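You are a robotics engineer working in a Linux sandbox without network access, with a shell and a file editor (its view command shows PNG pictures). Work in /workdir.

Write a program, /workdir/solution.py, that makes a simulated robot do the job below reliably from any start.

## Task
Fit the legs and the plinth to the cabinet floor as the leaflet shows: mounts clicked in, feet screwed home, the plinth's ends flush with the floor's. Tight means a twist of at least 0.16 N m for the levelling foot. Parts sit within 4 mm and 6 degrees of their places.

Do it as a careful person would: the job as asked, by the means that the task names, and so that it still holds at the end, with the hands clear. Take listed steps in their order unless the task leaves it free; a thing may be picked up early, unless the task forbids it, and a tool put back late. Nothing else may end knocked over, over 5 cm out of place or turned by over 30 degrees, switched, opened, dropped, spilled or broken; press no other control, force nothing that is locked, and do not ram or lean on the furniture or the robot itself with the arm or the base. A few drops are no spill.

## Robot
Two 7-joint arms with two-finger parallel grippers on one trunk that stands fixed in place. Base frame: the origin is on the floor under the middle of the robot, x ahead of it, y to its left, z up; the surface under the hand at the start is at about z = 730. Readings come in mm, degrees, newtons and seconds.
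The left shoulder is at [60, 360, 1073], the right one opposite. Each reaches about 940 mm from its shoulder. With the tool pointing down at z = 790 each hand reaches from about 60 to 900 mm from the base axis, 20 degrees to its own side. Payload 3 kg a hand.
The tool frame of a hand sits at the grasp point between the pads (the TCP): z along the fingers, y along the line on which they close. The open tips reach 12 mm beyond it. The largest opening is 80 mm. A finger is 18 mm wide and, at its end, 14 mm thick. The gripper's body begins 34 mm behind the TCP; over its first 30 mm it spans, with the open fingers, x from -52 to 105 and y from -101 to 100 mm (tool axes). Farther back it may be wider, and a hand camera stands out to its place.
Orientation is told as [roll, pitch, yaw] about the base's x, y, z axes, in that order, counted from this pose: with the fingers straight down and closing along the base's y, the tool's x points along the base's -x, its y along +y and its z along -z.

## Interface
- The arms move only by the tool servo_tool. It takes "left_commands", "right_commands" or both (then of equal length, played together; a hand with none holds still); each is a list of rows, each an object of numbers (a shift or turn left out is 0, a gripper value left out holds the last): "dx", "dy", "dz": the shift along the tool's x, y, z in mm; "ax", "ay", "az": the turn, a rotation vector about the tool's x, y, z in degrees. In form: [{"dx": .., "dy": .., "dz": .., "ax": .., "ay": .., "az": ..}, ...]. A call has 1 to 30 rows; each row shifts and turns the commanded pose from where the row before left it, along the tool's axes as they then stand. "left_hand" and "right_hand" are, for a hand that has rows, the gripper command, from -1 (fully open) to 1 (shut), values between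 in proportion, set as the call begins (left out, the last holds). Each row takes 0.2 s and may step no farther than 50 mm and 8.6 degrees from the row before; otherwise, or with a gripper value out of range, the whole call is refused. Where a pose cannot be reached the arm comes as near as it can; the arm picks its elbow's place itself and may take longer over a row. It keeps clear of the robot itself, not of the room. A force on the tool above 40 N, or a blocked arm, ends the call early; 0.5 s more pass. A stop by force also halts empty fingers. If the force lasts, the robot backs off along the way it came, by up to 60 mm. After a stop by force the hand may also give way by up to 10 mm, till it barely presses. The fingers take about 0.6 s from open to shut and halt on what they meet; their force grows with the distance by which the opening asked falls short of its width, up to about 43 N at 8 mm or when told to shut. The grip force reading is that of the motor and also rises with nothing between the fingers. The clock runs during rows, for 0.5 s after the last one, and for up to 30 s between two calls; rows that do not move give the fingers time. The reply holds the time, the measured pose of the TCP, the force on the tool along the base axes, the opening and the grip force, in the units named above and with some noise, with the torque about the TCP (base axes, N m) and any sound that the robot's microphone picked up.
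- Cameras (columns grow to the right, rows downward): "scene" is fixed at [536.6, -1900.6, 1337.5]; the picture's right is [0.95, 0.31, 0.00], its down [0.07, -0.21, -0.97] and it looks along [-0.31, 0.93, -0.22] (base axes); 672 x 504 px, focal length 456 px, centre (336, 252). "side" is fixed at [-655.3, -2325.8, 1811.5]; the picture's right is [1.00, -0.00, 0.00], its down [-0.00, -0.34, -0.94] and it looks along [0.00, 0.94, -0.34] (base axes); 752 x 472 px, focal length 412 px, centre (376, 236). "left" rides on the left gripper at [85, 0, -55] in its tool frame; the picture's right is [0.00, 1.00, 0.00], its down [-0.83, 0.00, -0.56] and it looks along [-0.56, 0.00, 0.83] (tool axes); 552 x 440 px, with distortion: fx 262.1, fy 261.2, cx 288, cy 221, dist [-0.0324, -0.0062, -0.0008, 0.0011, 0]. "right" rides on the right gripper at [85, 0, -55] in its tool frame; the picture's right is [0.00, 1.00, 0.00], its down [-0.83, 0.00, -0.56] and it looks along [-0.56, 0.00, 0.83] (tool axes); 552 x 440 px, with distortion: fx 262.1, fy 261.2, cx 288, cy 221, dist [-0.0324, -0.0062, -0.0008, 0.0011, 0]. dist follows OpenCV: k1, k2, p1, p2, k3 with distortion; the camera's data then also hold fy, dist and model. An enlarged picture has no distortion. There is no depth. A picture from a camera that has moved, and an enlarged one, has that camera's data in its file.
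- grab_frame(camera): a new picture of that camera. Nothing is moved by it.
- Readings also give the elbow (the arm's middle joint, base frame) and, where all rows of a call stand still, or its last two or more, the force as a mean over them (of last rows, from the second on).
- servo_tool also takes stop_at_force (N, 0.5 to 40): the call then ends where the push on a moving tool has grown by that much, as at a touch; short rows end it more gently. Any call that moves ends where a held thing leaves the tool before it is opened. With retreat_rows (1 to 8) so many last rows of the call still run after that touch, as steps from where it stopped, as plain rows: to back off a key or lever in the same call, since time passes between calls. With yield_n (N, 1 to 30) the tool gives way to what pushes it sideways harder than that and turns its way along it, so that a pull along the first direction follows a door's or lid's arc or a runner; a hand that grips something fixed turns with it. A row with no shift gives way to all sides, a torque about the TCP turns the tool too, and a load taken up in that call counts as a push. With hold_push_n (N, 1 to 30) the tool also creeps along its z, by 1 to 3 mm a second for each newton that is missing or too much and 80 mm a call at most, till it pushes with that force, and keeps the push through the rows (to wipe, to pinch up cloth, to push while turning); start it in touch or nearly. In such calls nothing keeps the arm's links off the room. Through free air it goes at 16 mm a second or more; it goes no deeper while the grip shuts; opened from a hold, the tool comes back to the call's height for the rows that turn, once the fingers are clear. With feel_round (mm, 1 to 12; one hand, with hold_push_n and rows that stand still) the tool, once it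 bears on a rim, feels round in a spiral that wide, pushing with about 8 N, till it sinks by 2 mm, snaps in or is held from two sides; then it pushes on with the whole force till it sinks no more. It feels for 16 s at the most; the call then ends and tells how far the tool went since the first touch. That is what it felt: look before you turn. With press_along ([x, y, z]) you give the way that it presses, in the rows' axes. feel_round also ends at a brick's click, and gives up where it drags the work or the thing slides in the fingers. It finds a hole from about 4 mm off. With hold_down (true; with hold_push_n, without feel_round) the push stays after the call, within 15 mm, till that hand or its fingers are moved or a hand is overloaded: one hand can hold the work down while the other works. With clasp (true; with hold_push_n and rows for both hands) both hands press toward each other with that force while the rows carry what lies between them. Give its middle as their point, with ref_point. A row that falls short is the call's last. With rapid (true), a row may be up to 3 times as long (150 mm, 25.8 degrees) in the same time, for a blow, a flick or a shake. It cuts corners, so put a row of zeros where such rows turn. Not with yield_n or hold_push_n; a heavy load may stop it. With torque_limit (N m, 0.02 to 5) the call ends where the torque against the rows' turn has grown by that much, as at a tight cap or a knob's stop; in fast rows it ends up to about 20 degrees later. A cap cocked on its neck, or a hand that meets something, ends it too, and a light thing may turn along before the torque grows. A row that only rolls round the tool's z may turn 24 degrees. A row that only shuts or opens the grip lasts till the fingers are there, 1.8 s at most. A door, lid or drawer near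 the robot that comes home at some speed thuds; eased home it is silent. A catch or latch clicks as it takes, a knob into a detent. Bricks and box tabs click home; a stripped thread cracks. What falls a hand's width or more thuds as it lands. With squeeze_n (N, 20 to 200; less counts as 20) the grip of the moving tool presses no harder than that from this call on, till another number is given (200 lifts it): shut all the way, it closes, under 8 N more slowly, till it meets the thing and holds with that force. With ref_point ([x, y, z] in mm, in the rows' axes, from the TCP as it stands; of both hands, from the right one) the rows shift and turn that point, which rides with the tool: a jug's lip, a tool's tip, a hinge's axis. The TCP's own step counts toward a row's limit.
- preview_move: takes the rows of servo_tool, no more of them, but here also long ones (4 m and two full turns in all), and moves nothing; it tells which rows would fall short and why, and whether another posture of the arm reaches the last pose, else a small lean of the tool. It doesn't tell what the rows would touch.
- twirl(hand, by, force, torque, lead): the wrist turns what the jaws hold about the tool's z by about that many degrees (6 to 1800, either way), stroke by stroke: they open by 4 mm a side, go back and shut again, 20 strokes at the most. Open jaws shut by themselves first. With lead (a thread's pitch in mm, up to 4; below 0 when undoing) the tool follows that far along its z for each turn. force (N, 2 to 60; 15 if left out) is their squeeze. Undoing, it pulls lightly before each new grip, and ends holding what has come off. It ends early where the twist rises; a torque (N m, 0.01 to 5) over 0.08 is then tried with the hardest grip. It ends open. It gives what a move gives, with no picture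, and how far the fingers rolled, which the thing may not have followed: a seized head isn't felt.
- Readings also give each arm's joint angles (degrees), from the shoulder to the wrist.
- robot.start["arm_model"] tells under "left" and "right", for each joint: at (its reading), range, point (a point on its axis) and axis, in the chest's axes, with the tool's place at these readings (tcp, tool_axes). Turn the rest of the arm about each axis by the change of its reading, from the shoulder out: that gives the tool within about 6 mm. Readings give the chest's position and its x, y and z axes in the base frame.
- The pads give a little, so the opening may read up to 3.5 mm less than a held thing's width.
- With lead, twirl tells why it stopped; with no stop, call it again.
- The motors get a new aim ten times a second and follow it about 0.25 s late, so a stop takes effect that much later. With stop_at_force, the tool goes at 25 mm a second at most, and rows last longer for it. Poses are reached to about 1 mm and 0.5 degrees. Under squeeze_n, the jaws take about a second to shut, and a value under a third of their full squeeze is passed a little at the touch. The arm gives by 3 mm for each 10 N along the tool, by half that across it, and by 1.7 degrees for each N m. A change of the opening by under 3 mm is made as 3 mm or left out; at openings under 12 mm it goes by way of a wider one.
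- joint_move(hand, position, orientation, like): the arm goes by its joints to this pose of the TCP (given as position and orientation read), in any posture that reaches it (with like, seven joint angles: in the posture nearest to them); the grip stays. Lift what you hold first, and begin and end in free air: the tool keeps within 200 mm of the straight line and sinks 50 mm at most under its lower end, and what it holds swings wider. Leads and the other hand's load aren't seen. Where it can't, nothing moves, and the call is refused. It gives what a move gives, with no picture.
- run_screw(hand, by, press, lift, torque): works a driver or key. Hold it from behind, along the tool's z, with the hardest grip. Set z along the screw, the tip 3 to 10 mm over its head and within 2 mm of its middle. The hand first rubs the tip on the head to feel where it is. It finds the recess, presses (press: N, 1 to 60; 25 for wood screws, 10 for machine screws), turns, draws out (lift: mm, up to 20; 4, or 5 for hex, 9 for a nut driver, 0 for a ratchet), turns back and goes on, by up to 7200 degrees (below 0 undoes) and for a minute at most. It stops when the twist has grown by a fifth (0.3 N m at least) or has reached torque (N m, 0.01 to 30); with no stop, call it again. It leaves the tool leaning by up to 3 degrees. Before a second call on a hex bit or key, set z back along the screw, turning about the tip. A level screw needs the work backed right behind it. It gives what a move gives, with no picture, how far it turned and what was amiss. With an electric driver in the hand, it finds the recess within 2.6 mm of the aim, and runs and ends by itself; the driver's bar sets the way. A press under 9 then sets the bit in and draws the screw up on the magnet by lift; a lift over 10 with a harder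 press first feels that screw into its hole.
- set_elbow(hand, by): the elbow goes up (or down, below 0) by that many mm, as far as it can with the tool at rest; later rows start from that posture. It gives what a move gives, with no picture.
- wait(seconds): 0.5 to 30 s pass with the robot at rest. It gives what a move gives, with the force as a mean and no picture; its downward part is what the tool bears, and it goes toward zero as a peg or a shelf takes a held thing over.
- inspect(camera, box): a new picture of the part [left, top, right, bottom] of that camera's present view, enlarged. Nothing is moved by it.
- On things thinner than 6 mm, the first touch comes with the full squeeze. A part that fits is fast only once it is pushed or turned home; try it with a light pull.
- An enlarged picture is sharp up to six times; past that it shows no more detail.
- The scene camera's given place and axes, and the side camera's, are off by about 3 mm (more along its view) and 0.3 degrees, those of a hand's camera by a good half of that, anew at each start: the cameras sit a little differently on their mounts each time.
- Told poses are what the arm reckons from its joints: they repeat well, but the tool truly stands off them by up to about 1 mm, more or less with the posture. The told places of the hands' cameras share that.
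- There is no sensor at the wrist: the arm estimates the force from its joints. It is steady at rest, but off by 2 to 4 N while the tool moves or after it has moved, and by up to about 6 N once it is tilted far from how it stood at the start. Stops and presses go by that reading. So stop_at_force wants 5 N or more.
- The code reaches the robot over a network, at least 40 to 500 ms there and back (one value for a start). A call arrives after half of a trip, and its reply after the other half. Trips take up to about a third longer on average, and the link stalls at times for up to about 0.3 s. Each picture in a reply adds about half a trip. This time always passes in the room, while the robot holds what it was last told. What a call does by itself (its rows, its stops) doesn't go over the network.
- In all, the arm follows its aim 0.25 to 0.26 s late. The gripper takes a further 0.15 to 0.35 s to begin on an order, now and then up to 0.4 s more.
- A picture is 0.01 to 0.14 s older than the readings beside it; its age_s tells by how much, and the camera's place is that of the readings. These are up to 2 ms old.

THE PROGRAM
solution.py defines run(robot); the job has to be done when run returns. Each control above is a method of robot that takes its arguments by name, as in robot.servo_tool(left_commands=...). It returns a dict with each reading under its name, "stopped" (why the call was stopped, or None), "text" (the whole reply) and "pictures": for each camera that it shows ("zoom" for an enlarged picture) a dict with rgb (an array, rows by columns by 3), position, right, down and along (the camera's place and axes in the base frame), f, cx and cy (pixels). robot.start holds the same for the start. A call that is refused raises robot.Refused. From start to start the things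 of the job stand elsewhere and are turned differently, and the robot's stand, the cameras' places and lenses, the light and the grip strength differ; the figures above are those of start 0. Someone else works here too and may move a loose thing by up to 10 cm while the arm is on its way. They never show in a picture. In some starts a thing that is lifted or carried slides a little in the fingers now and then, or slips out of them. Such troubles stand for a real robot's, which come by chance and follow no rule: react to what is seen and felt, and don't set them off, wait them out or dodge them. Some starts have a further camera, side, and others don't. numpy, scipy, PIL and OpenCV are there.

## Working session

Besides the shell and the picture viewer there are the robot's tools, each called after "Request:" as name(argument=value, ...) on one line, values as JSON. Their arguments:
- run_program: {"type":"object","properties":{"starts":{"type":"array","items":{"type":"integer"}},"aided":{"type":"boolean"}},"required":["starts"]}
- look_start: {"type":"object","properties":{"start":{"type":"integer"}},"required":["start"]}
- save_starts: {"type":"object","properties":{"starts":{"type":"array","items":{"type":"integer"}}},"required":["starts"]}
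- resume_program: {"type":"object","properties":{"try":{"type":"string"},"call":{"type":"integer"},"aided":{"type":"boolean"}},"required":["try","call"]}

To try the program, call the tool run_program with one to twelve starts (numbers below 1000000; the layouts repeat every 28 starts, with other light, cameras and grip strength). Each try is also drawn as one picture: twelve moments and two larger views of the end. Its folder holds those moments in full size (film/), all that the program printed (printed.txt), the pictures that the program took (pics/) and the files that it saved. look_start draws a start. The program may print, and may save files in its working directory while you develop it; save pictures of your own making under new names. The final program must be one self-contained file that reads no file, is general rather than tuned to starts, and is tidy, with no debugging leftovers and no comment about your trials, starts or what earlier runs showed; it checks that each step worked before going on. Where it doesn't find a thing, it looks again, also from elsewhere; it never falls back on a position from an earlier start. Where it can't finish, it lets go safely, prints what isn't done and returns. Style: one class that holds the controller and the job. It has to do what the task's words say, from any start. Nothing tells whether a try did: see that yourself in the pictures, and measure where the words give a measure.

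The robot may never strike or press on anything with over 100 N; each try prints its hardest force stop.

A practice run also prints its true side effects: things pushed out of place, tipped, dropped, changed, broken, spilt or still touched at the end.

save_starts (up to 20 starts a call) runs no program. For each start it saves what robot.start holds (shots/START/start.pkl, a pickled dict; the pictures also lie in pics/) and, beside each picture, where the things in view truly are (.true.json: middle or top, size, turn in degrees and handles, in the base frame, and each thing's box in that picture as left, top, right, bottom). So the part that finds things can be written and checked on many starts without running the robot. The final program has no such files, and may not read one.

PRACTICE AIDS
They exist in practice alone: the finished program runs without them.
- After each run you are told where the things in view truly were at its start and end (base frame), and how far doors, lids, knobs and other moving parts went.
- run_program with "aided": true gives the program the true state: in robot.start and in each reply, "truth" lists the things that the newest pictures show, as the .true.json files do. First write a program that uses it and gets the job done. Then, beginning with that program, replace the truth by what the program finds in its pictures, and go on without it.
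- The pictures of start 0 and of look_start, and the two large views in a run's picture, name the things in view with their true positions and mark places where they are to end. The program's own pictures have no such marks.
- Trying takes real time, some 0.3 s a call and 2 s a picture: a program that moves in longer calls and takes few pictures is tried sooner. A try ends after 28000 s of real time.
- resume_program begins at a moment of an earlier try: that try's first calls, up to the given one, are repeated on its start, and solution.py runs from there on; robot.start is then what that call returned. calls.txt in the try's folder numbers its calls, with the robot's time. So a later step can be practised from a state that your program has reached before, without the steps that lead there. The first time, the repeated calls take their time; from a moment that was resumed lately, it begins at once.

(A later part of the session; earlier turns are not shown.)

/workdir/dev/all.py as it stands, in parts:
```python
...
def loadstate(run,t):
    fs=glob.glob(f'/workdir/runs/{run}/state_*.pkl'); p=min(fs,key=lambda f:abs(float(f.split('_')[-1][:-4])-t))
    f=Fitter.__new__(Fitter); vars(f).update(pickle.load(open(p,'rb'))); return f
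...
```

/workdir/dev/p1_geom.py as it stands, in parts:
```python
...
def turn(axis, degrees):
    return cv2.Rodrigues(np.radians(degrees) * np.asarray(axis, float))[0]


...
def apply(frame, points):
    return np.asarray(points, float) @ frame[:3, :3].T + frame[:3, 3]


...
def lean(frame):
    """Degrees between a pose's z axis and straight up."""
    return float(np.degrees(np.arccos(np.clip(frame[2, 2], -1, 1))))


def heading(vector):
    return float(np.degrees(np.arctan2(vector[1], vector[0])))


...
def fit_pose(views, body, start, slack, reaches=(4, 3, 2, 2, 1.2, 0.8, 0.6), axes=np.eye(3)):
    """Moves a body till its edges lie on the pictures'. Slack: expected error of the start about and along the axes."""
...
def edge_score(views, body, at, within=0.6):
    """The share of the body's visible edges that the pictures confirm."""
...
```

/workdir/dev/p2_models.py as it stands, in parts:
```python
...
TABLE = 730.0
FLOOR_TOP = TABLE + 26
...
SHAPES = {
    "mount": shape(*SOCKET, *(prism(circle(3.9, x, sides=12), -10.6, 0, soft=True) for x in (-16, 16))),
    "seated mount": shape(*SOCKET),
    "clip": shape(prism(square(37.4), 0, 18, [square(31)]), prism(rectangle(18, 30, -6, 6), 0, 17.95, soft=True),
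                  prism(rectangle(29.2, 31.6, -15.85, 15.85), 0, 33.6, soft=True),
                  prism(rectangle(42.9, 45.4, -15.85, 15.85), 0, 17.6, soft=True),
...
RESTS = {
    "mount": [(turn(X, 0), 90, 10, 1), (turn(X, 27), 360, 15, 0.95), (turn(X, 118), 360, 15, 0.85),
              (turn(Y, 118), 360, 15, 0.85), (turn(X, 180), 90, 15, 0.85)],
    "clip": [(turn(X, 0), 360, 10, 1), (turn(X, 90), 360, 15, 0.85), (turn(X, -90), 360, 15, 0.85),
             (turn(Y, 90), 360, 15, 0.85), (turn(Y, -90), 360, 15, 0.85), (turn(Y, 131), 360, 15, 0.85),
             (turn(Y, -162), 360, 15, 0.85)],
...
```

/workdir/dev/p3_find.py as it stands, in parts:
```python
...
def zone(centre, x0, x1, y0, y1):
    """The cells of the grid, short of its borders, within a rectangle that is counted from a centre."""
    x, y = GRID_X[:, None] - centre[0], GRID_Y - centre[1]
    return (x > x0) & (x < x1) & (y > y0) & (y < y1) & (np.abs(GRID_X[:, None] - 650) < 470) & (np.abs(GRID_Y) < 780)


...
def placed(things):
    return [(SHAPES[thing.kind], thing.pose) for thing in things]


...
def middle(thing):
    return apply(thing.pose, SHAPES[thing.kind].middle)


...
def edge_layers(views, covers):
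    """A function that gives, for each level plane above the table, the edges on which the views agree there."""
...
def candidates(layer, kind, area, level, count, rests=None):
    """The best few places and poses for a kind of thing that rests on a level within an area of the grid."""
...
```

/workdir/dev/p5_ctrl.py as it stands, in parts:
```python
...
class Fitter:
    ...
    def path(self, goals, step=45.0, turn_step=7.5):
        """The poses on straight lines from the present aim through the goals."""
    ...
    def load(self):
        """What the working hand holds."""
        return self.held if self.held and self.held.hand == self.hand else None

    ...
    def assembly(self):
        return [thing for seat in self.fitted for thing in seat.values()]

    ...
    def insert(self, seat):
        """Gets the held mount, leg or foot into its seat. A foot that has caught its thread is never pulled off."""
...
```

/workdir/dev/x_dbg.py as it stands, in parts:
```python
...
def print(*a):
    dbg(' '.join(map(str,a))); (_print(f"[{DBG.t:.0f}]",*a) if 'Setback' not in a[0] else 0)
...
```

```bash
cd /workdir && sed -n 790,1120p dev/p5_ctrl.py
```

```text
            else:
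                yaw = yaw_and_tilt(self.tool())[0]
                ends = [tool_pose([*spot, TABLE + 20], yaw) for spot in self.free_spots(held, [self.hand])]
            for end in ends:
                if self.go_over(shifted(end, 80 * Z)):
                    self.lower(shifted(end, -6 * Z))
                    break
        if held:
            self.ease()
            self.set_fingers(self.gap() + 12)
        self.held = None
        self.climb(CRUISE)

    # ------------------------------------------------------------ fitting

    def support(self, seat):
        """The thing that takes the held part on this seat."""
        return self.fitted[seat].get(FITS[self.held.kind].on, self.floor)

    def see_support(self, view, seat, above):
        """Fits the pose of what takes the held part, which in this pose partly hides it; None if it isn't seen."""
        under, stack = self.support(seat), self.fitted[seat]
        view.blockers += [(SHAPES[self.held.kind], above)]
        view.blockers += placed(thing for other in self.fitted if other is not stack for thing in other.values())
        view.blockers += [(SHAPES["clip"], shifted(self.homes("clip", seat)[0], -2 * Z))] * ("clip" in stack)
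        slack = [0.05, 0.05, 0.3, 3, 3, 3] if under is self.floor else [0.3, 0.3, 0.5, 3, 3, 3]
        at, score = best_fit([view], "seated mount" if under.kind == "mount" else under.kind, [under.pose], slack)
        dbg_fit(view, "seat", "seated mount" if under.kind == "mount" else under.kind, at, score, under.pose)  #DBG
        return at if score > SURE[under.kind] - 0.08 else None

    def sight(self, seat):
        """Sees the held part and its seat in one picture, so that the camera's errors cancel; returns the home."""
        held, under = self.held, self.support(seat)
        for attempt in range(4):
            home = self.bring(self.homes(held.kind, seat), FITS[held.kind].rim + 35, 30 + 12 * (attempt // 2))
            rim = home[:3, 3] + (21 * Z if under.kind == "mount" else 0)
            part = apply(self.tool() @ held.grip, SHAPES[held.kind].middle * (held.kind != "leg"))
            view, grip = self.look((rim + part) / 2, 125), held.grip
            self.see_held(view)
            at = self.see_support(view, seat, self.tool() @ held.grip)
            if at is not None and distance(grip, held.grip) < 6 and angle(grip, held.grip) < 7:
                return shifted(home, apply(at @ inverse(under.pose), rim) - rim)
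        for thing in list(self.fitted[seat].values())[-1:]:
            thing.seen = False
        raise RuntimeError(f"the seat for a {held.kind} wasn't seen")

    def side_viewpoints(self, target, under, ray):
        """Poses from which the idle hand sees a point from low down, across another line of sight."""
        other, room, options, sight = OTHER[self.hand], self.room(), [], unit(ray * [1, 1, 0])
        blockers = placed(thing for thing in self.standing() if thing is not under and thing is not self.floor)
        blockers.append((box_body(PALM_BOXES), self.tool()))
        points = target + np.c_[np.tile(circle(18, sides=6), (2, 1)), np.repeat([-8, 8], 6)]
        for slope, bearing, away in product((10, 17, 25), range(0, 360, 15), (320, 390)):
            tool, toward = viewpoint(target, away, slope, bearing), turn(Z, bearing) @ X
            aslant, inward = abs(toward @ sight), toward[1] * SIDE[self.hand]
            if aslant < 0.72 and inward > 0.2 and self.strain(other, tool) < np.inf:
                covered = blocked(Record(pose=tool @ CAMERA, blockers=blockers), points).mean()
                cost = 10 * covered + 3 * aslant + slope / 20 + away / 200 - inward
                options.append((self.strain(other, tool) + cost, tool))
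        options.sort(key=lambda option: option[0])
        return (tool for _, tool in options if self.crowding(room, other, tool, 80) == 0)

    def post_idle_hand(self, tool):
        """Takes the idle hand to a pose while the working hand stays where it is. False if there is no way."""
        hand, self.hand = self.hand, OTHER[self.hand]
        try:
            return self.go_over(tool, 80)
        finally:
            self.hand = hand

    def way_home(self, view, seat, rim):
        """The held part's pose in a picture, the way from there to its home and the ray of the look; None if unseen."""
        held, tool = self.held, self.tool()
        starts = [tool @ pose(turn(Y, swing)) @ held.grip for swing in (0, 3, -3)]
        part, score = best_fit([view], held.kind, starts, [0.05, 5, 0.05, 2.5, 2.5, 2.5], tool[:3, :3])
        dbg_fit(view, "line", held.kind, part, score, tool @ held.grip)  #DBG
        at = self.see_support(view, seat, part) if score > SURE[held.kind] - 0.12 else None
        if at is None:
            return None
        home, ray = at @ inverse(self.support(seat).pose) @ self.homes(held.kind, seat)[0], unit(rim - view.pose[:3, 3])
        return Record(part=part, way=(home - part)[:3, 3], ray=ray, across=unit(np.cross(Z, ray)))

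    def from_side(self, seat, rim, ray):
        """The way home as the idle hand sees it across another line of sight, or None."""
        for tool in islice(self.side_viewpoints(rim, self.support(seat), ray), 0, 20, 4):
            seen = self.post_idle_hand(tool) and self.way_home(self.look(rim, 75, OTHER[self.hand]), seat, rim)
            if seen:
                return seen
            self.setbacks.append(tool)
        return None

    def line_up(self, seat):
        """The way from the held part to the rim of its seat, by two looks that cross."""
        held = self.held
        rim = self.homes(held.kind, seat)[0][:3, 3] + (21 * Z if FITS[held.kind].on == "mount" else 0)
        own = self.look(rim, 110)
        self.see_held(own)
        front, side = self.way_home(own, seat, rim), self.from_side(seat, rim, own.pose[:3, 2])
        if not side:
            raise RuntimeError(f"the {held.kind} and its seat weren't seen from the side")
        if not front: dbg("second side")  #DBG
        front = front or self.from_side(seat, rim, side.ray) or Record(way=0 * X, across=np.cross(side.across, Z))
        lines = [front.across, side.across, np.cross(side.ray, side.across)]
        shares = [line @ seen.way for line, seen in zip(lines, (front, side, side))]
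        held.grip[:3, :3] = self.tool()[:3, :3].T @ side.part[:3, :3]
        way = np.linalg.solve(lines, shares) + FITS[held.kind].rim * Z
        dbg(f"way {np.round(way, 2).tolist()} {'' if front.way.any() else 'NO FRONT'} lean {lean(side.part):.1f}")  #DBG
        return way

    def gone_in(self):
        """Whether the held part, on which the hand bears, has sunk into its seat; it may have slid in the fingers."""
        held, fit = self.held, FITS[self.held.kind]
        self.check_grip()
        dbg(f"enter {held.kind} {np.round((self.tool() @ held.grip - held.pose)[:3, 3], 2).tolist()} (rim {fit.rim}) {self.force()}")  #DBG
        for again in (False, True):
            if again:
                self.ease()
                self.see_held()
            if (self.tool() @ held.grip - held.pose)[2, 3] < fit.rim - fit.bite * (1 if again else 2):
                return True
        return False

    def approach(self, seat, aside=0 * X):
        """Takes the held part to just above its seat; its pose then stands for its home."""
        held = self.held
        held.pose = shifted(self.sight(seat), aside)
        on_rim = shifted(held.pose @ inverse(held.grip), FITS[held.kind].rim * Z)
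        self.move(shifted(on_rim, 16 * Z), shifted(on_rim, 5 * Z), step=10)

    def insert(self, seat):
        """Gets the held mount, leg or foot into its seat. A foot that has caught its thread is never pulled off."""
        held, rim = self.held, FITS[self.held.kind].rim
        for attempt in range(8):
            if not attempt or held.kind == "mount":
                self.approach(seat, 0.3 * attempt * turn(Z, 137 * attempt) @ X)
            else:
                way = self.line_up(seat)
                if way[2] > -2:
                    self.lower(shifted(self.aim[self.hand], -10 * Z), 1)
                    return
                held.pose, held.stack = pose(held.pose[:3, :3], (self.tool() @ held.grip)[:3, 3] + way - rim * Z), None
            if attempt < 7:
                goal = held.pose @ inverse(held.grip)
                self.hover(shifted(goal, (rim + 5) * Z), 0.17 if held.kind == "leg" else 0.3)
                held.stack, self.sounds = self.fitted[seat] if held.kind == "foot" else None, ""
                any(self.lower(shifted(goal, -4 * Z), 1) < rim + 1.5 for _ in range(2))
                if self.gone_in():
                    return
                self.rise(5)
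        raise RuntimeError(f"the {held.kind} found no way in")

    def lever_off(self, side):
        """Frees a clip that has caught on its mount's rim, without a pull on the mount: it is rolled over one side."""
        clip, across = self.held, self.floor.pose[:3, 1]
        start = shifted(pose(self.aim[self.hand][:3, :3], self.tool()[:3, 3]), -3 * Z)
        pivot = apply(inverse(start), (start @ clip.grip)[:3, 3] + 15 * side * across)
        rolled = turned(start, turn(np.cross(Z, across), (9 + lean(start @ clip.grip)) * side), pivot)
        for goal in (start, rolled, shifted(rolled, 7 * Z), shifted(start, 9 * Z)):
            self.servo(self.path([goal], 1.5, 1), touching=True)

    def slip_on(self, seat):
        """Gets the held clip onto its mount. It catches wherever it first touches, so it is centred by sight before."""
        clip, fit, centres, misses = self.held, FITS["clip"], [], 0
        for _ in range(30):
            way = self.line_up(seat)
            off, self.sounds = np.abs(way[:2]).max(), ""
            if way[2] > -0.6:
                clip.stack = self.fitted[seat]
                if off < 0.32 + 0.03 * misses or way[2] > fit.bite:
                    self.bear_down(fit.push)
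                    self.press(fit.push, 12, 1.5)
                    if self.gone_in():
                        return
                self.lever_off(np.copysign(1, way @ self.floor.pose[:3, 1]))
                centres, misses = [], misses + 1
                continue
            centres.append((self.tool() @ clip.grip)[:3, 3] + way - fit.rim * Z)
            clip.pose, clip.stack = pose(clip.pose[:3, :3], np.mean(centres, 0)), None
            on_rim = shifted(clip.pose @ inverse(clip.grip), fit.rim * Z)
            if way[2] < -2.2 or off > 0.13 + 0.02 * len(centres) or angle(on_rim, self.tool()) > 1:
                self.hover(shifted(on_rim, 1.4 * Z), 0.2)
            else:
                self.servo(self.path([shifted(self.aim[self.hand], (way[2] - 1.5) * Z)], 0.3), touching=True)
            clip.stack = self.fitted[seat]
        raise RuntimeError("the clip found no way onto its mount")

    def centre_on_foot(self):
        """Lets go of the foot on its leg and stands the tool on its axis, as it is seen from two opposite sides."""
        foot, seen = self.held, []
        disc = apply(self.tool() @ foot.grip, 8 * Z)
        self.set_fingers(66)
        for yaw in self.wrist_midway(self.hand, disc) + np.array([-90, 90]):
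            self.move(tool_pose(disc, yaw), step=5)
            view, start = self.look(disc, 100), pose(position=disc - 8 * Z)
            at, score = best_fit([view], "foot", [start], [0.05, 0.05, 0.01, 3, 3, 3])
            dbg_fit(view, "centre", "foot", at, score, start)  #DBG
            if score < SEEN["foot"]:
                raise RuntimeError("a foot doesn't stand on its leg")
            seen.append(at[:2, 3])
        self.hover(tool_pose([*np.mean(seen, 0), disc[2]], yaw), 0.3)

    def screw_home(self):
        """Screws in the foot that stands between the fingers; True if it has come tight."""
        self.centre_on_foot()
        for _ in range(5):
            stopped = self.command("twirl", hand=self.hand, by=720, force=10, torque=FOOT_TWIST, lead=FOOT_PITCH)
            self.aim[self.hand] = self.tool()
            if stopped:
                return "torque" in stopped
        return False

    def drive(self, seat):
        """Pushes or screws the held part home, and with it the mount under it, and lets go."""
        held, stack = self.held, self.fitted[seat]
        held.stack, stack[held.kind] = stack, held
        mount = stack["mount"]
        push = FITS[held.kind if mount.fast else "mount"].push
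        if self.force()[2] < 10:
            self.bear_down(push)
        self.press(push, 10)
        if not mount.fast and "snap" not in self.sounds:
            self.press(push, 2, 3)
        dbg(f"pressed {np.round((self.tool() @ held.grip - held.pose)[:3, 3], 2)} {self.force()} {self.sounds}")  #DBG
        mount.fast = mount.fast or "snap" in self.sounds or held is not mount or held.tries > 0
        if not held.fast and held.kind == "foot":
            self.ease()
            held.fast = self.screw_home()
            dbg(f"screwed {np.round((self.tool() @ held.grip - held.pose)[:3, 3], 2)}")  #DBG
        held.tries += 1
        self.release()

    def secure(self, seat):
        """Looks whether the newest part on a seat sits right. One that is high or not fast is driven home again."""
        stack = self.fitted[seat]
        thing = list(stack.values())[-1]
        kind, tool = thing.kind, thing.pose @ inverse(thing.grip)
        if kind == "foot":
            near = thing.hand == self.hand and apart(tool[:3, 3], self.tool()[:3, 3]) < 10
            tool = tool_pose(apply(thing.pose, 8 * Z), yaw_and_tilt(self.tool() if near else tool)[0])
        for height, slack in ((65, [1, 1, 2, 1, 1, 7]), (95, [4, 4, 4, 3, 3, 7])):
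            self.travel(thing.hand, shifted(tool, height * Z), 80 if height > 65 else thing.width + 10)
            view = self.look(middle(thing), 115)
            view.blockers += placed(other for other in [self.floor] + self.assembly() if other is not thing)
            at, score = best_fit([view], kind, [shifted(thing.pose, dz * Z) for dz in (0, 7, 14, 21)], slack)
            dbg_fit(view, "fitted", kind, at, score, thing.pose)  #DBG
            if score > SURE[kind] - 0.1:
                break
        if score < SEEN[kind] or (kind == "mount" and apart(at[:3, 3], thing.pose[:3, 3]) > 5):
            del stack[kind]
            for other in list(stack.values())[-1:]:
                other.seen = False
            raise RuntimeError(f"a {kind} isn't in its seat")
        high = max(at[2, 3] - thing.pose[2, 3], 0)
        thing.seen = high < min(1.5 + thing.tries, 5)
        may_have_caught = kind == "clip" or kind == "foot" and thing.tries < 3
        if high > FITS[kind].rim - 1 and not may_have_caught and stack.get(FITS[kind].on, thing).fast:
            thing.pose = at
            self.loose.append(stack.pop(kind))
        elif not (thing.seen and all(part.fast for part in stack.values())):
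            thing.fast, thing.seen, self.sounds = thing.fast and (thing.seen or kind in ("clip", "leg")), False, ""
            home, thing.pose = thing.pose, shifted(thing.pose, high * Z)
            try:
                self.grip(Record(thing=thing, hand=thing.hand, tool=shifted(tool, high * Z), back=Z, width=thing.width,
                                 opening=thing.width + 14, firm=True))
            finally:
                thing.pose = home
            if kind == "clip" and high > FITS[kind].rim - FITS[kind].bite:
                del stack[kind]
                self.slip_on(seat)
            self.drive(seat)

    def fit_part(self, kind):
        """One try to fit the next part of a kind, or to bring one to where it can be taken."""
        seats = [seat for seat in (FRONT if kind == "clip" else range(len(SEATS))) if kind not in self.fitted[seat]]
        homes, slant = self.homes(kind, seats[0]), FITS[kind].slant
        things = [thing for thing in self.loose if thing.kind == kind]
        if not things:
            raise RuntimeError(f"no {kind} was seen")
        fallen = [thing for thing in self.loose if (np.abs(middle(thing) - middle(self.floor)) < [105, 165, 150]).all()]
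        if any(thing.kind != kind for thing in fallen):
            return self.make_way(fallen)
        things = fallen or things

        def targets(thing):
            return homes + [home @ pose(turn(Z, 90)) for home in homes if kind == "mount" and not thing.pegs_known]

        plans = [plan for plan in (self.plan(thing, targets(thing), slant) for thing in things) if plan]
        if not plans:
            place = homes[0][:3, 3]
            crowd = [other for other in self.loose if other.kind != kind and apart(middle(other), place) < 160]
            if crowd and any(self.plan(each, targets(each), slant, room=self.room(crowd + [each])) for each in things):
                dbg(f"crowd {[(t.kind, np.round(middle(t)).tolist()) for t in crowd]}")  #DBG
                crowd.sort(key=lambda other: apart(middle(other), place) - 5 * middle(other)[2])
                return self.make_way(crowd)
            hands = tuple(hand for hand in HANDS if apart(self.shoulder[hand], place) < 785)
            return self.make_way(things, hands or HANDS)
        plan = min(plans, key=lambda plan: plan.cost)
        thing = plan.thing
        if not self.pick(plan, targets(thing), slant):
            return
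        if kind == "mount" and not thing.pegs_known:
            self.see_pegs()
        room = self.room()
        costs = {seat: self.placing(room, self.hand, thing.grip, thing.width, self.homes(kind, seat))[0]
                 for seat in seats}
        seat = min(seats, key=lambda seat: costs[seat] + (seat in FRONT))
        if costs[seat] == np.inf:
            return self.set_down(self.table_poses(thing, [self.hand], [np.eye(3)]))
        thing.fast, thing.seen, thing.tries = kind in ("clip", "leg"), False, 0
        if kind == "clip":
            self.approach(seat)
            self.slip_on(seat)
        else:
            self.insert(seat)
        self.drive(seat)

    def bring_near(self):
        """Fetches one leg or foot that would be out of reach once the legs stand in the way. False if there is none."""
        later = [Record(kind=kind, pose=self.homes(kind, seat)[0])
                 for kind in ("leg", "foot") for seat in range(len(SEATS))]
        room = self.room(self.loose, later)
        plans = [(thing, self.plan(thing, [], FITS[thing.kind].slant, room=room))
                 for thing in self.loose if thing.moves < 2]
        awkward = [thing for thing, plan in plans if not plan or plan.cost > 3]
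        dbg(f"awkward {[(t.kind, np.round(middle(t)).tolist(), p and round(p.cost, 1)) for t, p in plans if not p or p.cost > 2]}")  #DBG
        awkward.sort(key=lambda thing: (thing.kind != "leg", middle(thing)[0]))
        return any(self.fetch(thing) for thing in awkward)
```

```bash
cd /workdir && cat dev/p6_plinth.py dev/p7_work.py dev/p9_run.py dev/x_dbg.py dev/e_pl.py; cat /tmp/pl4.py; cat dev/all.py
```

```text
    # ------------------------------------------------------------ the plinth

    def plinth_homes(self):
        centre = np.mean([self.fitted[seat]["mount"].pose[:3, 3] for seat in FRONT], 0)
        return [pose(self.floor.pose[:3, :3], centre) @ pose(turn(Z, yaw), (-CHANNEL, 0, PLATE + 3.1))
                for yaw in (0, 180)]

    def see_plinth(self, expected):
        """The plinth's pose at the clips, by how it stands to one of them in the idle hand's view from the front."""
        viewer, room = OTHER[self.hand], self.room()
        along = max(SEATS[seat][1] * SIDE[viewer] for seat in FRONT) * SIDE[viewer]
        clip = self.plinth_homes()[0] @ pose(turn(Z, 180), (CHANNEL, along, -3.1))
        target = np.r_[clip[0, 3] - CHANNEL, clip[1, 3] + 20 * SIDE[viewer], (clip[2, 3] + expected[2, 3]) / 2 + 35]
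        options = [(bearing / 10 + slope / 30 + away / 200, viewpoint(target, away, slope, -bearing * SIDE[viewer]))
                   for slope, bearing, away in product((35, 45, 55, 65), (0, 25, 35, 45, 58), (330, 400))]
        pivot = pose(position=69 * Z)
        starts = [expected @ pivot @ pose(turn(X, swing)) @ inverse(pivot)
                  for swing in (0, 1.5, -1.5, 3, -3, 5, -5, 8, -8, 12, -12)]
        for _ in range(12):
            tool = min(options, key=lambda option: option[0] + self.strain(viewer, option[1])
                       + 3 * self.crowding(room, viewer, option[1], 80))[1]
            if not self.post_idle_hand(tool):
                continue
            wide, close = self.look(hand=viewer), self.look(target, 170, viewer)
            hands = close.blockers
            wide.blockers = close.blockers = hands + placed(self.fitted[seat]["clip"] for seat in FRONT)
            at, score = best_fit([wide, close], "plinth", starts, [5, 0.2, 0.1, 0.02, 6, 6], enough=SURE["plinth"])
            for view in (wide, close): dbg_fit(view, "plinth", "plinth", at, score, expected)  #DBG
            close.blockers = hands + placed(thing for thing in self.assembly() if thing.kind != "clip")
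            close.blockers.append((SHAPES["plinth"], at))
            seen, sure = best_fit([close], "clip", [clip], [0.02] * 4 + [3, 3])
            dbg_fit(close, "plinth", "clip", seen, sure, clip)  #DBG
            if score > SEEN["plinth"] and sure > SEEN["clip"]:
                self.clip_looks.append(Record(tool=tool, sure=sure, error=(seen - clip)[:3, 3]))
                alike = [look for look in self.clip_looks if angle(look.tool, tool) < 3]
                return shifted(at, -max(alike, key=lambda look: look.sure).error)
            self.setbacks.append(tool)
        raise RuntimeError("the plinth wasn't seen at its clips")

    def plinth_misses(self, at):
        """How far the plinth stands out along the floor, and how far it lies above the channels' bottoms."""
        dbg(f"plinth misses {np.round(apply(inverse(self.plinth_homes()[0]), at[:3, 3]), 1).tolist()} lean {lean(at):.1f}")  #DBG
        return apply(inverse(self.plinth_homes()[0]), at[:3, 3])[1:]

    def take_plinth(self):
        """Looks at the plinth from just above it and lifts it out of its stand, or out of the clips."""
        plinth, homes = self.plinth, self.plinth_homes()
        room = self.room([plinth])
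        plan = self.plan(plinth, homes, 46, room=room)
        if plan:
            dbg_plan(plan)  #DBG
            self.travel(plan.hand, shifted(plan.tool, 65 * plan.back), 80)
            view = self.look()
            starts = [plinth.pose @ pose(turn(Z, yaw)) for yaw in (0, 1, -1)]
            at, score = best_fit([view], "plinth", starts, [0.05, 0.05, 1, 4, 4, 0.5])
            dbg_fit(view, "stand", "plinth", at, score, plinth.pose)  #DBG
            if score < SEEN["plinth"]:
                self.setbacks.append(plan.tool)
                raise RuntimeError("the plinth isn't where it was")
            plinth.pose, self.stand = at, self.stand if plinth.in_clips else at
            plan = self.plan(plinth, homes, 46, like=plan.tool, room=room)
        if not plan:
            return self.make_way([thing for thing in self.loose if apart(middle(thing), middle(plinth)) < 250])
        if not plinth.in_clips:
            plinth.taken = plan.tool
        self.take(plan)

    def see_held_plinth(self):
        """Updates the held plinth's pose in the hand; True if it is as expected."""
        plinth, grip = self.held, self.held.grip
        seen = inverse(self.tool()) @ self.see_plinth(self.tool() @ grip)
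        swing = turn_between(grip, seen)[1]
        plinth.grip = pose(turn(Y, swing) @ grip[:3, :3], [seen[0, 3], grip[1, 3], seen[2, 3]])
        dbg(f"plinth in hand {np.round((seen - grip)[:3, 3], 1)} {np.round(turn_between(grip, seen), 1)}")  #DBG
        return distance(grip, plinth.grip) < 3 and abs(swing) < 1

    def set_plinth(self):
        """Leans the held plinth on the clips' tall backs, which lines it up with their channels, and pushes it down."""
        plinth, (back, lengthwise) = self.held, self.floor.pose[:3, :2].T
        home, aside = self.bring(self.plinth_homes(), 58), 8 * SPREAD * SIDE[self.hand]
        for attempt in range(4):
            for _ in range(3):
                steady = self.see_held_plinth()
                goal = shifted(home, aside * lengthwise) @ inverse(plinth.grip)
                self.move(shifted(goal, 45 * Z - 5 * back), step=10)
                if steady:
                    break
            self.move(shifted(goal, 23 * Z - 5 * back), step=4)
            for height in (23, 8):
                self.servo(self.path([shifted(goal, height * Z + (4 + attempt) * back)], 1.5), touching=True)
                dbg(f"plinth {height} {np.round((self.tool() - goal)[:3, 3], 1)} {np.round(turn_between(goal, self.tool()), 1)} {self.force()}")  #DBG
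            self.ease()
            self.press(18, 14)
            dbg(f"plinth pressed {np.round((self.tool() - goal)[:3, 3], 1)} {np.round(turn_between(goal, self.tool()), 1)} {self.force()}")  #DBG
            self.ease()
            self.check_grip()
            self.see_held_plinth()
            along, high = self.plinth_misses(self.tool() @ plinth.grip)
            if abs(along) < 1.4 + 0.3 * attempt and high < 2.2 + 0.2 * attempt:
                plinth.pose, plinth.in_clips = shifted(home, along * lengthwise), True
                return self.release()
            aside -= 0.5 * along
            self.move(shifted(goal, 45 * Z), step=4)
        raise RuntimeError("the plinth didn't go into its clips")

    def fit_plinth(self):
        """One try to fit the plinth, and a look whether it sits right with the hand off it."""
        plinth = self.plinth
        if plinth.in_clips:
            plinth.pose = self.see_plinth(plinth.pose)
            along, high = self.plinth_misses(plinth.pose)
            plinth.seen = abs(along) < 2.8 and high < 3
        if not plinth.seen:
            self.take_plinth()
            if self.held:
                self.set_plinth()

    # ------------------------------------------------------------ the whole job

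    def count(self, kind):
        return sum(kind in stack for stack in self.fitted)

    def left_to_do(self):
        done = [thing.kind for thing in self.assembly() if thing.seen and thing.fast]
        left = [kind for kind, count in NEEDED.items() for _ in range(count - done.count(kind))]
        return left + ["plinth"] * (not (self.plinth and self.plinth.seen))

    def advance(self):
        """Does the next step of the job."""
        if self.upset:
            self.recover()
            self.survey()
            self.upset = False
        doubtful = [seat for seat, stack in enumerate(self.fitted)
                    if not all(part.seen and part.fast for part in stack.values())]
        kind = self.left_to_do()[0]
        if doubtful:
            self.secure(doubtful[0])
        elif kind == "plinth":
            self.fit_plinth()
        elif kind != "leg" or self.count("leg") or not self.bring_near():
            self.fit_part(kind)

    def work(self):
        """Advances till the job is done or no longer gets on; after a setback the table is surveyed again."""
        least, idle = np.inf, 0
        while self.left_to_do() and idle < 30:
            idle = 0 if len(self.left_to_do()) < least else idle + 1
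            least = min(least, len(self.left_to_do()))
            dbg_state(self)  #DBG
            try:
                self.advance()
            except (RuntimeError, self.robot.Refused) as trouble:
                print(f"Setback: {trouble}.")
                self.upset = True
        try:
            self.recover()
            self.park()
        except (RuntimeError, self.robot.Refused) as trouble:
            print(f"The hand couldn't be parked: {trouble}.")
        print("Not done: " + ", ".join(self.left_to_do()) if self.left_to_do() else "Done.")


def run(robot):
    Fitter(robot).work()

import pickle,time
DBG=Record(n=0,t=0.0,calls=0,truth={},t0=time.time())
def dbg(m): open('log.txt','a').write(f"[{DBG.t:5.0f}s] {m}\n")
def dbg0(m): print(f"[{DBG.t:5.0f}s] {m}",flush=True)
def ps(T): return f"{np.round(T[:3,3],1).tolist()} yaw {heading(T[:3,0]):.1f} lean {lean(T):.1f}"
def dbg_reply(s,name,a):
    r=s.reading; DBG.t=r['time']; h=s.hand
    line=f"  {name} {h} {r[h+'_position']} F{r[h+'_ft_force']} gap {r[h+'_finger_gap']} {r.get('heard') or ''} {r['stopped'] or ''}"
    with open('moves.txt','a') as o: o.write(f"{DBG.t:7.1f} {line} {r[h+'_orientation']} J{[round(x) for x in r[h+'_joint angles']]} {[k for k in a if 'commands' not in k]}\n")
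    if r.get('heard') or name=='twirl' or (r['stopped'] and 'stop_at_force' not in a): dbg(line[:200])
def dbg_state(s):
    d={k:v for k,v in vars(s).items() if k not in('robot','reading')}
    pickle.dump(d,open(f"state_{s.reading['time']:06.1f}.pkl",'wb'))
def resumed(robot,path):
    f=Fitter.__new__(Fitter); vars(f).update(pickle.load(open(path,'rb'))); f.robot=robot; f.reading=robot.start
    for k in ('seen','in_clips'): vars(f.plinth).setdefault(k,False)
    return f
def dbg_things(s):
    dbg('floor '+ps(s.floor.pose)+' plinth '+ps(s.plinth.pose))
    dbg(' '.join(f"{t.kind}({middle(t)[0]:.0f},{middle(t)[1]:.0f},{middle(t)[2]:.0f}{',l%d'%lean(t.pose) if lean(t.pose)>5 else ''};{t.score:.2f})" for t in sorted(s.loose,key=lambda t:t.kind)))
def dbg_plan(p):
    y,t=yaw_and_tilt(p.tool); dbg(f"pick {p.thing.kind} {np.round(middle(p.thing)).tolist()} lean {lean(p.thing.pose):.0f} {p.hand} yaw {y:.0f} tilt {np.linalg.norm(t):.0f} z {p.tool[2,3]:.1f} cost {p.cost:.1f} real {time.time()-DBG.t0:.0f}")
def dbg_fit(v,tag,kind,at,score,start):
    DBG.n+=1
    tr=''
    if tag in('study','examine','examine-all') and DBG.truth:
        c=apply(at,SHAPES[kind].middle); t=min(DBG.truth,key=lambda t:np.linalg.norm(np.array(t['centre'])-c))
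        tr=f" at {np.round(c).tolist()} l{lean(at):.0f} true {t['name'][-5:]} {np.round(np.array(t['centre'])-c).tolist()} l{t.get('tilt')}" if tag=='study' or lean(at)>5 else ''
    im=(((v.rgb/255.)**0.6*255)).astype(np.uint8)[:,:,::-1].copy()
    f=match_edges(v,SHAPES[kind],at,1.0)
    if f:
        for p,m,c in zip(project(v,f.points),f.miss,f.clarity):
            col=(0,255,0) if abs(m)<max(0.3,f.grain) and c>0.4 else (0,0,255) if c>0.4 else (255,128,0)
            cv2.circle(im,(int(p[0]*16),int(p[1]*16)),16,col,-1,cv2.LINE_AA,4)
    cv2.putText(im,f"{tag[:20]} {kind} {score:.2f}",(4,34),0,0.6,(0,255,255),2)
    cv2.imwrite(f"f{DBG.n:03d}.jpg",im)
    w=Record(**vars(v)); w.blurred={}; w.rgb=cv2.imencode('.png',v.rgb)[1]
    w.blockers=[(Record(solids=[Record(corners=q.corners,normals=q.normals,offsets=q.offsets) for q in b.solids]),T) for b,T in v.blockers]
    pickle.dump((w,tag,kind,at,score,start),open(f"f{DBG.n:03d}.pkl",'wb'))
    dbg(f"  f{DBG.n:03d} {tag} {kind} {score:.2f} d{np.round(apply(at,SHAPES[kind].middle)-apply(start,SHAPES[kind].middle),1).tolist()} r{np.round(turn_between(start,at),1).tolist()}{tr}")
_print=print
def print(*a):
    dbg(' '.join(map(str,a))); (_print(f"[{DBG.t:.0f}]",*a) if 'Setback' not in a[0] else 0)
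def dbg_stray(s,views,things):
    pickle.dump([[(v.pose,v.lens,np.int8(v.news*100),cv2.imencode('.jpg',v.rgb)[1]) for v in views],things],open(f"stray_{DBG.t:06.1f}.pkl",'wb'))

_make_view=make_view
class Spy:
    def __init__(s,r): s.r=r
    def __getattr__(s,n):
        f=getattr(s.r,n)
        if n not in('inspect','grab_frame'): return f
        def g(**k):
            o=f(**k); t=o.get('truth')
            if isinstance(t,dict): t=t.get('things')
            DBG.truth=[x for x in (t or []) if isinstance(x,dict) and 'centre' in x] or DBG.truth
            return o
        return g
class Dropper(Fitter):
    drop_in=None
    def take(self, plan):
        super().take(plan)
        if plan.thing.kind=='plinth' and not getattr(self,'dropped',0):
            n=len(glob.glob('/workdir/runs/*_start33'))
            self.drop_in=DROPS[n%len(DROPS)]; self.dropped=1
    def servo(self, poses, opening=None, touching=False, **o):
        if self.held and self.held.hand == self.hand and self.drop_in is not None and not touching and not o:
            n = len(poses) - 1
            if n > self.drop_in:
                k = self.drop_in; self.drop_in = None
                if k: super().servo(poses[:k + 1])
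                super().servo(poses[k:k + 3], 80); super().servo([self.aim[self.hand]] * 4, 80)
                print(f"DROP {k} at {np.round(poses[k][:3, 3])}"); self.held = None
                raise RuntimeError("dropped")
            self.drop_in -= n
        return super().servo(poses, opening, touching, **o)
import glob
DROPS=[3,5,6,7,8,10,12,15]
def run(robot):
    f=resumed(Spy(robot),'/workdir/runs/049_start33/state_1500.2.pkl'); f.__class__=Dropper
    f.pushed_from,f.clip_looks=[],[]
    try:
        for _ in range(3): f.advance()
    except RuntimeError: pass
    f.recover(); views=f.sweep(f.vantage); dbg_state(f)
    pickle.dump(views,open('views.pkl','wb'))
    print(str([t for t in DBG.truth if 'board' in t['name']]))
import sys,re,ast; sys.path.insert(0,'/workdir/dev')
exec(open('/workdir/dev/all.py').read())
for n in sys.argv[1:]:
    r=f'0{n}_start33'
    views=pickle.load(open(f'/workdir/runs/{r}/views.pkl','rb')); f=loadstate(r,9999)
    tr=ast.literal_eval(open(f'/workdir/runs/{r}/printed.txt').read().splitlines()[-1][7:])[0]
    print(r,tr['centre'],tr['yaw']+90,tr['tilt'])
    ground=height_maps(middle(f.floor), f.holders()[:1] + placed([f.floor]))[0]
    for v in views: v.blockers+=placed(f.assembly())
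    for dx in (-160,0,150):
        t=time.time()
        spot=middle(f.floor)+[dx,0,40]
        near=sorted(views,key=lambda v:np.linalg.norm(project(v,spot)[0]-v.size/2))[:4]
        at,score=free_fit(near,'plinth',spot,ground,2.7)
        print('   ',dx,round(score,2),np.round(apply(at,SHAPES['plinth'].middle)),round(heading(at[:3,1])-90),round(lean(at)),f'{time.time()-t:.0f}s',flush=True)
import glob,json,pickle,time,sys
DEBUG=0
exec(compile("".join(open(f).read() for f in sorted(glob.glob("/workdir/dev/p[0-8]_*.py"))),"src","exec"))
sys.path.insert(0,'/workdir/dev')
from truth import things as true_things
KIND={'leg mount':'mount','plinth clip':'clip','cabinet leg':'leg','levelling foot':'foot','plinth board':'plinth'}
def true_parts(s):
    out=[]
    for t in true_things(s%28):
        k=KIND.get(t['name'])
        if k:
            R=turn(Z,t['yaw']-90*(k=='clip')+90*(k=='plinth')); c=np.array(t['centre'])
            out.append(Record(kind=k,centre=c,tilt=t['tilt'],pose=pose(R,c-R@SHAPES[k].middle),yaw=t['yaw']))
    return out
def load_view(f):
    d=json.load(open(f[:-4]+'.json')); d['rgb']=cv2.imread(f)[:,:,::-1].copy(); return make_view(d)
def survey_views(run,skip=0):
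    fs=sorted(f for f in glob.glob(f'/workdir/runs/{run}/pics/*.png') if ('left' in f or 'right' in f) and '/000_' not in f)[skip:skip+8]
    out=[]
    for f in fs:
        v=load_view(f); v.hand='left' if 'left' in f else 'right'
        v.blockers=[(box_body(np.vstack([finger_boxes(80),PALM_BOXES[:1]])),v.pose@inverse(CAMERA))]
        out.append(v)
    return out
def ps(T): return f"{np.round(T[:3,3],1)} yaw {heading(T[:3,0]):.1f} lean {lean(T):.1f}"
def sheet(ims,cols,out,sc=1):
    H=max(i.shape[0] for i in ims);W=max(i.shape[1] for i in ims); rows=(len(ims)+cols-1)//cols
    o=np.zeros((H*rows,W*cols,3),np.uint8)
    for k,i in enumerate(ims): o[k//cols*H:k//cols*H+i.shape[0],k%cols*W:k%cols*W+i.shape[1]]=i
    if sc!=1: o=cv2.resize(o,None,fx=sc,fy=sc,interpolation=cv2.INTER_AREA)
    cv2.imwrite(out,o)
def loadf(f):
    w,tag,kind,at,score,start=pickle.load(open(f,'rb')); w.rgb=cv2.imdecode(w.rgb,1); return w,tag,kind,at,score,start

def loadstate(run,t):
    fs=glob.glob(f'/workdir/runs/{run}/state_*.pkl'); p=min(fs,key=lambda f:abs(float(f.split('_')[-1][:-4])-t))
    f=Fitter.__new__(Fitter); vars(f).update(pickle.load(open(p,'rb'))); return f
def dbg(*a): pass
dbg_plan=dbg_fit=dbg_state=dbg_things=dbg_stray=dbg
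def pic_view(f):
    v=load_view(f); v.hand='left' if 'left' in f else 'right'
    v.blockers=[(box_body(np.vstack([finger_boxes(80),PALM_BOXES[:1]])),v.pose@inverse(CAMERA))]
    return v
def last_survey(run,t):
    """the 8 wide views taken last before time t"""
    calls=[l.split() for l in open(f'/workdir/runs/{run}/calls.txt')]
    n=sum(1 for c in calls if len(c)>3 and c[3].startswith('grab_frame') and float(c[1])<=t)
    fs=sorted((f for f in glob.glob(f'/workdir/runs/{run}/pics/*.png') if ('left' in f or 'right' in f) and '/000_' not in f),key=lambda f:int(f.split('/')[-1].split('_')[0]))
    return [pic_view(f) for f in fs[n-8:n]]
def crops(views,p,n=2,half=70,sc=3):
    out=[]
    for v in sorted(views,key=lambda v:apart(v.pose[:3,3],p))[:n]:
        c=project(v,np.array(p,float))[0].astype(int)
        im=cv2.copyMakeBorder(((v.rgb[:,:,::-1]/255.)**0.6*255).astype(np.uint8),200,200,200,200,cv2.BORDER_CONSTANT)[c[1]+200-half:c[1]+200+half,c[0]+200-half:c[0]+200+half]
        out.append(cv2.resize(im,None,fx=sc,fy=sc,interpolation=cv2.INTER_CUBIC))
    return out
```

```bash
cd /workdir && cp dev_bak_049/p3_find.py dev/p3_find.py && cat > /tmp/pl5.py <<'EOF'
import sys,re,ast; sys.path.insert(0,'/workdir/dev')
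exec(open('/workdir/dev/all.py').read())
RESTS["plinth"]=[(turn(Z,-30)@turn(Y,l),60,1,1) for l in range(-30,31,10)]
for n in sys.argv[1:]:
    r=f'0{n}_start33'
    views=pickle.load(open(f'/workdir/runs/{r}/views.pkl','rb')); f=loadstate(r,9999)
    tr=ast.literal_eval(open(f'/workdir/runs/{r}/printed.txt').read().splitlines()[-1][7:])[0]
    print(r,tr['centre'],tr['yaw']+90,tr['tilt'])
    t=time.time()
    layer=edge_layers(views,placed(f.assembly()))
    for v in views: v.blockers+=placed(f.assembly())
    area=zone(middle(f.floor),-300,300,-120,120)
    for level in (TABLE,TABLE+6,FLOOR_TOP,FLOOR_TOP+6):
        for th in candidates(layer,'plinth',area,level,3):
            at=fit_pose(views,SHAPES['plinth'],th.pose,[2,6,2,4,10,4],(8,6,5,4,3,3))
            print('   ',level,round(float(th.score),2),np.round(middle(th)),round(lean(th.pose)),'->',round(edge_score(views,SHAPES['plinth'],at),2),np.round(apply(at,SHAPES['plinth'].middle)),round(heading(at[:3,1])-90),round(lean(at)),f'{time.time()-t:.0f}s',flush=True)
EOF
(python3 /tmp/pl5.py 51 52 53 54 > /tmp/a.txt 2>&1 & python3 /tmp/pl5.py 55 56 57 58 > /tmp/b.txt 2>&1; wait); cat /tmp/a.txt /tmp/b.txt
```

```text
051_start33 [572.0, 319.0, 794.0] -16.0 31
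    730.0 0.37 [706. 222. 773.] 10 -> 0.29 [706. 221. 771.] 1 11 3s
    730.0 0.34 [756. 366. 773.] 10 -> 0.33 [756. 365. 772.] 0 8 3s
    730.0 0.33 [464. 244. 772.] 20 -> 0.23 [464. 245. 773.] 1 21 3s
    736.0 0.37 [706. 232. 778.] 20 -> 0.3 [706. 231. 780.] 1 20 6s
    736.0 0.36 [762. 366. 778.] 0 -> 0.24 [762. 364. 779.] -1 0 6s
    736.0 0.33 [468. 262. 779.] 10 -> 0.23 [468. 261. 779.] 0 10 6s
    756.0 0.38 [710. 236. 798.] 20 -> 0.29 [710. 235. 798.] 1 20 8s
    756.0 0.37 [764. 360. 798.] 0 -> 0.21 [763. 358. 797.] -1 1 9s
    756.0 0.37 [570. 318. 795.] 30 -> 0.57 [571. 319. 794.] -15 31 9s
    762.0 0.39 [704. 236. 801.] 30 -> 0.28 [704. 236. 802.] 1 29 11s
    762.0 0.37 [452. 248. 804.] 20 -> 0.26 [452. 249. 803.] 0 21 11s
    762.0 0.36 [764. 368. 804.] 0 -> 0.18 [763. 365. 804.] -2 1 11s
052_start33 [582.0, 252.0, 798.0] 1.0 0
    730.0 0.47 [644. 256. 769.] 30 -> 0.39 [644. 255. 768.] 1 30 3s
    730.0 0.38 [696. 232. 769.] 30 -> 0.29 [696. 231. 769.] 1 30 3s
    730.0 0.37 [606. 256. 773.] 10 -> 0.37 [605. 257. 773.] 1 10 3s
    736.0 0.39 [468. 248. 779.] 10 -> 0.28 [469. 248. 780.] 0 11 5s
    736.0 0.37 [608. 258. 778.] 20 -> 0.36 [607. 258. 778.] 1 21 5s
    736.0 0.37 [696. 226. 779.] 10 -> 0.27 [696. 224. 779.] 0 9 6s
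    756.0 0.38 [650. 248. 795.] 30 -> 0.39 [651. 249. 796.] 0 31 8s
    756.0 0.38 [710. 236. 798.] 20 -> 0.29 [710. 236. 797.] 1 19 8s
    756.0 0.38 [582. 250. 798.] 0 -> 0.6 [581. 252. 799.] 1 1 9s
    762.0 0.39 [702. 250. 805.] 10 -> 0.3 [701. 247. 803.] 0 10 10s
    762.0 0.36 [764. 368. 804.] 0 -> 0.18 [764. 366. 804.] -2 0 11s
    762.0 0.36 [450. 272. 804.] 20 -> 0.31 [451. 269. 805.] 0 21 11s
053_start33 [385.0, 249.0, 735.0] 1.0 90
    730.0 0.39 [454. 256. 769.] 30 -> 0.4 [455. 255. 768.] 1 31 2s
    730.0 0.36 [706. 222. 773.] 10 -> 0.3 [706. 222. 771.] 1 11 3s
    730.0 0.35 [762. 366. 772.] 0 -> 0.23 [762. 364. 773.] -1 0 3s
    736.0 0.4 [440. 246. 779.] 10 -> 0.27 [440. 248. 778.] 1 10 5s
    736.0 0.39 [468. 256. 779.] 10 -> 0.32 [469. 255. 780.] 0 11 5s
    736.0 0.37 [706. 236. 778.] 20 -> 0.29 [706. 237. 779.] 1 20 5s
    756.0 0.39 [688. 250. 799.] 10 -> 0.28 [689. 248. 796.] 0 9 8s
    756.0 0.37 [406. 262. 798.] 0 -> 0.18 [405. 260. 798.] 0 2 8s
    756.0 0.37 [464. 254. 795.] 30 -> 0.34 [464. 256. 796.] 1 32 8s
    762.0 0.39 [704. 242. 801.] 30 -> 0.29 [704. 242. 801.] 1 29 10s
    762.0 0.37 [452. 248. 804.] 20 -> 0.3 [451. 253. 806.] 1 20 10s
    762.0 0.36 [766. 368. 804.] 0 -> 0.21 [765. 369. 803.] -1 1 11s
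054_start33 [508.0, 250.0, 804.0] 0.0 1
    730.0 0.43 [476. 246. 772.] 0 -> 0.39 [477. 244. 770.] 0 1 3s
    730.0 0.37 [700. 246. 772.] 0 -> 0.3 [701. 246. 774.] 1 1 3s
    730.0 0.34 [760. 366. 772.] 0 -> 0.2 [759. 364. 773.] -2 0 3s
    736.0 0.38 [482. 248. 778.] 0 -> 0.44 [484. 246. 777.] 0 3 5s
    736.0 0.37 [702. 238. 778.] 0 -> 0.3 [702. 239. 777.] 1 1 5s
    736.0 0.35 [762. 368. 778.] 0 -> 0.23 [762. 369. 779.] -1 1 5s
    756.0 0.44 [502. 250. 798.] 0 -> 0.44 [502. 249. 798.] 0 1 8s
    756.0 0.38 [700. 250. 799.] 10 -> 0.32 [700. 247. 799.] 0 10 8s
    756.0 0.36 [764. 360. 798.] 0 -> 0.21 [764. 358. 798.] -1 1 8s
    762.0 0.49 [506. 250. 804.] 0 -> 0.63 [508. 250. 805.] 0 1 10s
    762.0 0.39 [702. 250. 805.] 10 -> 0.32 [701. 247. 804.] 0 10 11s
    762.0 0.37 [450. 266. 804.] 20 -> 0.27 [450. 264. 805.] 0 20 11s
055_start33 [508.0, 247.0, 804.0] 0.0 0
    730.0 0.4 [476. 256. 772.] 0 -> 0.33 [476. 257. 770.] -1 1 3s
    730.0 0.38 [474. 214. 772.] 0 -> 0.33 [475. 213. 769.] -1 0 3s
    730.0 0.37 [694. 236. 769.] 30 -> 0.27 [694. 236. 768.] 0 30 3s
    736.0 0.38 [482. 248. 778.] 0 -> 0.37 [484. 246. 777.] -1 2 6s
    736.0 0.35 [706. 236. 778.] 20 -> 0.29 [706. 237. 780.] 1 20 6s
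    736.0 0.35 [762. 366. 778.] 0 -> 0.24 [762. 365. 779.] -1 1 6s
    756.0 0.4 [502. 246. 798.] 0 -> 0.41 [502. 246. 798.] 0 1 9s
    756.0 0.38 [688. 250. 799.] 10 -> 0.29 [688. 248. 798.] 0 11 9s
    756.0 0.37 [454. 264. 798.] 20 -> 0.32 [455. 261. 796.] 0 21 9s
    762.0 0.49 [500. 246. 805.] 10 -> 0.47 [501. 246. 805.] 0 9 11s
    762.0 0.39 [452. 248. 804.] 20 -> 0.32 [452. 249. 804.] 1 20 11s
    762.0 0.38 [704. 242. 801.] 30 -> 0.29 [704. 242. 803.] 0 29 11s
056_start33 [716.0, 283.0, 778.0] 4.0 0
    730.0 0.55 [714. 270. 772.] 0 -> 0.4 [714. 270. 772.] 4 1 3s
    730.0 0.41 [754. 362. 773.] 10 -> 0.29 [754. 363. 773.] -1 10 3s
    730.0 0.34 [464. 244. 772.] 20 -> 0.23 [464. 246. 774.] 1 20 3s
    736.0 0.56 [716. 268. 778.] 0 -> 0.47 [715. 270. 778.] 4 0 5s
    736.0 0.42 [754. 368. 779.] 10 -> 0.29 [755. 370. 779.] -1 10 5s
    736.0 0.38 [468. 262. 779.] 10 -> 0.29 [468. 261. 779.] 0 11 5s
    756.0 0.48 [720. 282. 798.] 0 -> 0.37 [719. 283. 799.] 4 1 8s
    756.0 0.44 [764. 360. 798.] 0 -> 0.22 [764. 358. 797.] -1 0 8s
    756.0 0.35 [454. 230. 798.] 20 -> 0.21 [454. 229. 798.] 0 21 8s
    762.0 0.47 [720. 292. 804.] 0 -> 0.3 [719. 293. 803.] 4 1 10s
    762.0 0.46 [722. 264. 804.] 0 -> 0.31 [720. 264. 804.] 4 1 10s
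    762.0 0.45 [758. 368. 805.] 10 -> 0.3 [758. 369. 803.] -1 9 11s
057_start33 [757.0, 275.0, 753.0] 16.0 103
    730.0 0.35 [464. 242. 772.] 20 -> 0.23 [464. 243. 773.] 1 20 2s
    730.0 0.35 [700. 226. 772.] 0 -> 0.26 [701. 224. 774.] 1 1 3s
    730.0 0.32 [698. 290. 772.] 0 -> 0.27 [699. 290. 774.] 1 1 3s
    736.0 0.38 [468. 248. 779.] 10 -> 0.27 [468. 249. 780.] 0 11 5s
    736.0 0.37 [468. 216. 779.] 10 -> 0.28 [469. 216. 780.] 0 11 5s
    736.0 0.35 [702. 246. 778.] 0 -> 0.29 [701. 247. 777.] 1 0 5s
    756.0 0.38 [688. 250. 799.] 10 -> 0.29 [688. 249. 798.] 0 11 8s
    756.0 0.36 [448. 252. 798.] 0 -> 0.23 [448. 252. 799.] 1 1 8s
    756.0 0.28 [792. 352. 799.] 10 -> 0.24 [793. 350. 798.] 17 10 8s
    762.0 0.37 [452. 232. 804.] 20 -> 0.24 [453. 234. 802.] 1 20 10s
    762.0 0.35 [704. 250. 801.] 30 -> 0.27 [704. 251. 802.] 0 30 10s
    762.0 0.33 [710. 162. 804.] 0 -> 0.26 [710. 163. 804.] 0 1 11s
058_start33 [588.0, 260.0, 858.0] 2.0 90
    730.0 0.44 [680. 256. 773.] 10 -> 0.32 [680. 254. 771.] 0 11 3s
    730.0 0.43 [680. 216. 773.] 10 -> 0.32 [680. 214. 771.] 1 10 3s
    730.0 0.33 [762. 368. 772.] 0 -> 0.19 [762. 365. 773.] -1 0 3s
    736.0 0.46 [682. 248. 779.] 10 -> 0.29 [682. 248. 779.] 0 11 5s
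    736.0 0.44 [682. 218. 779.] 10 -> 0.28 [682. 217. 779.] 0 11 5s
    736.0 0.35 [762. 366. 778.] 0 -> 0.22 [762. 364. 779.] -1 0 6s
    756.0 0.46 [688. 250. 799.] 10 -> 0.27 [688. 249. 798.] 0 11 8s
    756.0 0.36 [438. 264. 798.] 0 -> 0.18 [439. 263. 798.] 0 1 8s
    756.0 0.34 [764. 362. 798.] 0 -> 0.19 [763. 363. 798.] -1 2 9s
    762.0 0.42 [690. 260. 805.] 10 -> 0.25 [691. 260. 805.] 0 9 10s
    762.0 0.41 [690. 224. 805.] 10 -> 0.26 [691. 223. 803.] 0 9 11s
    762.0 0.36 [452. 248. 804.] 20 -> 0.34 [452. 247. 807.] 0 21 11s
```

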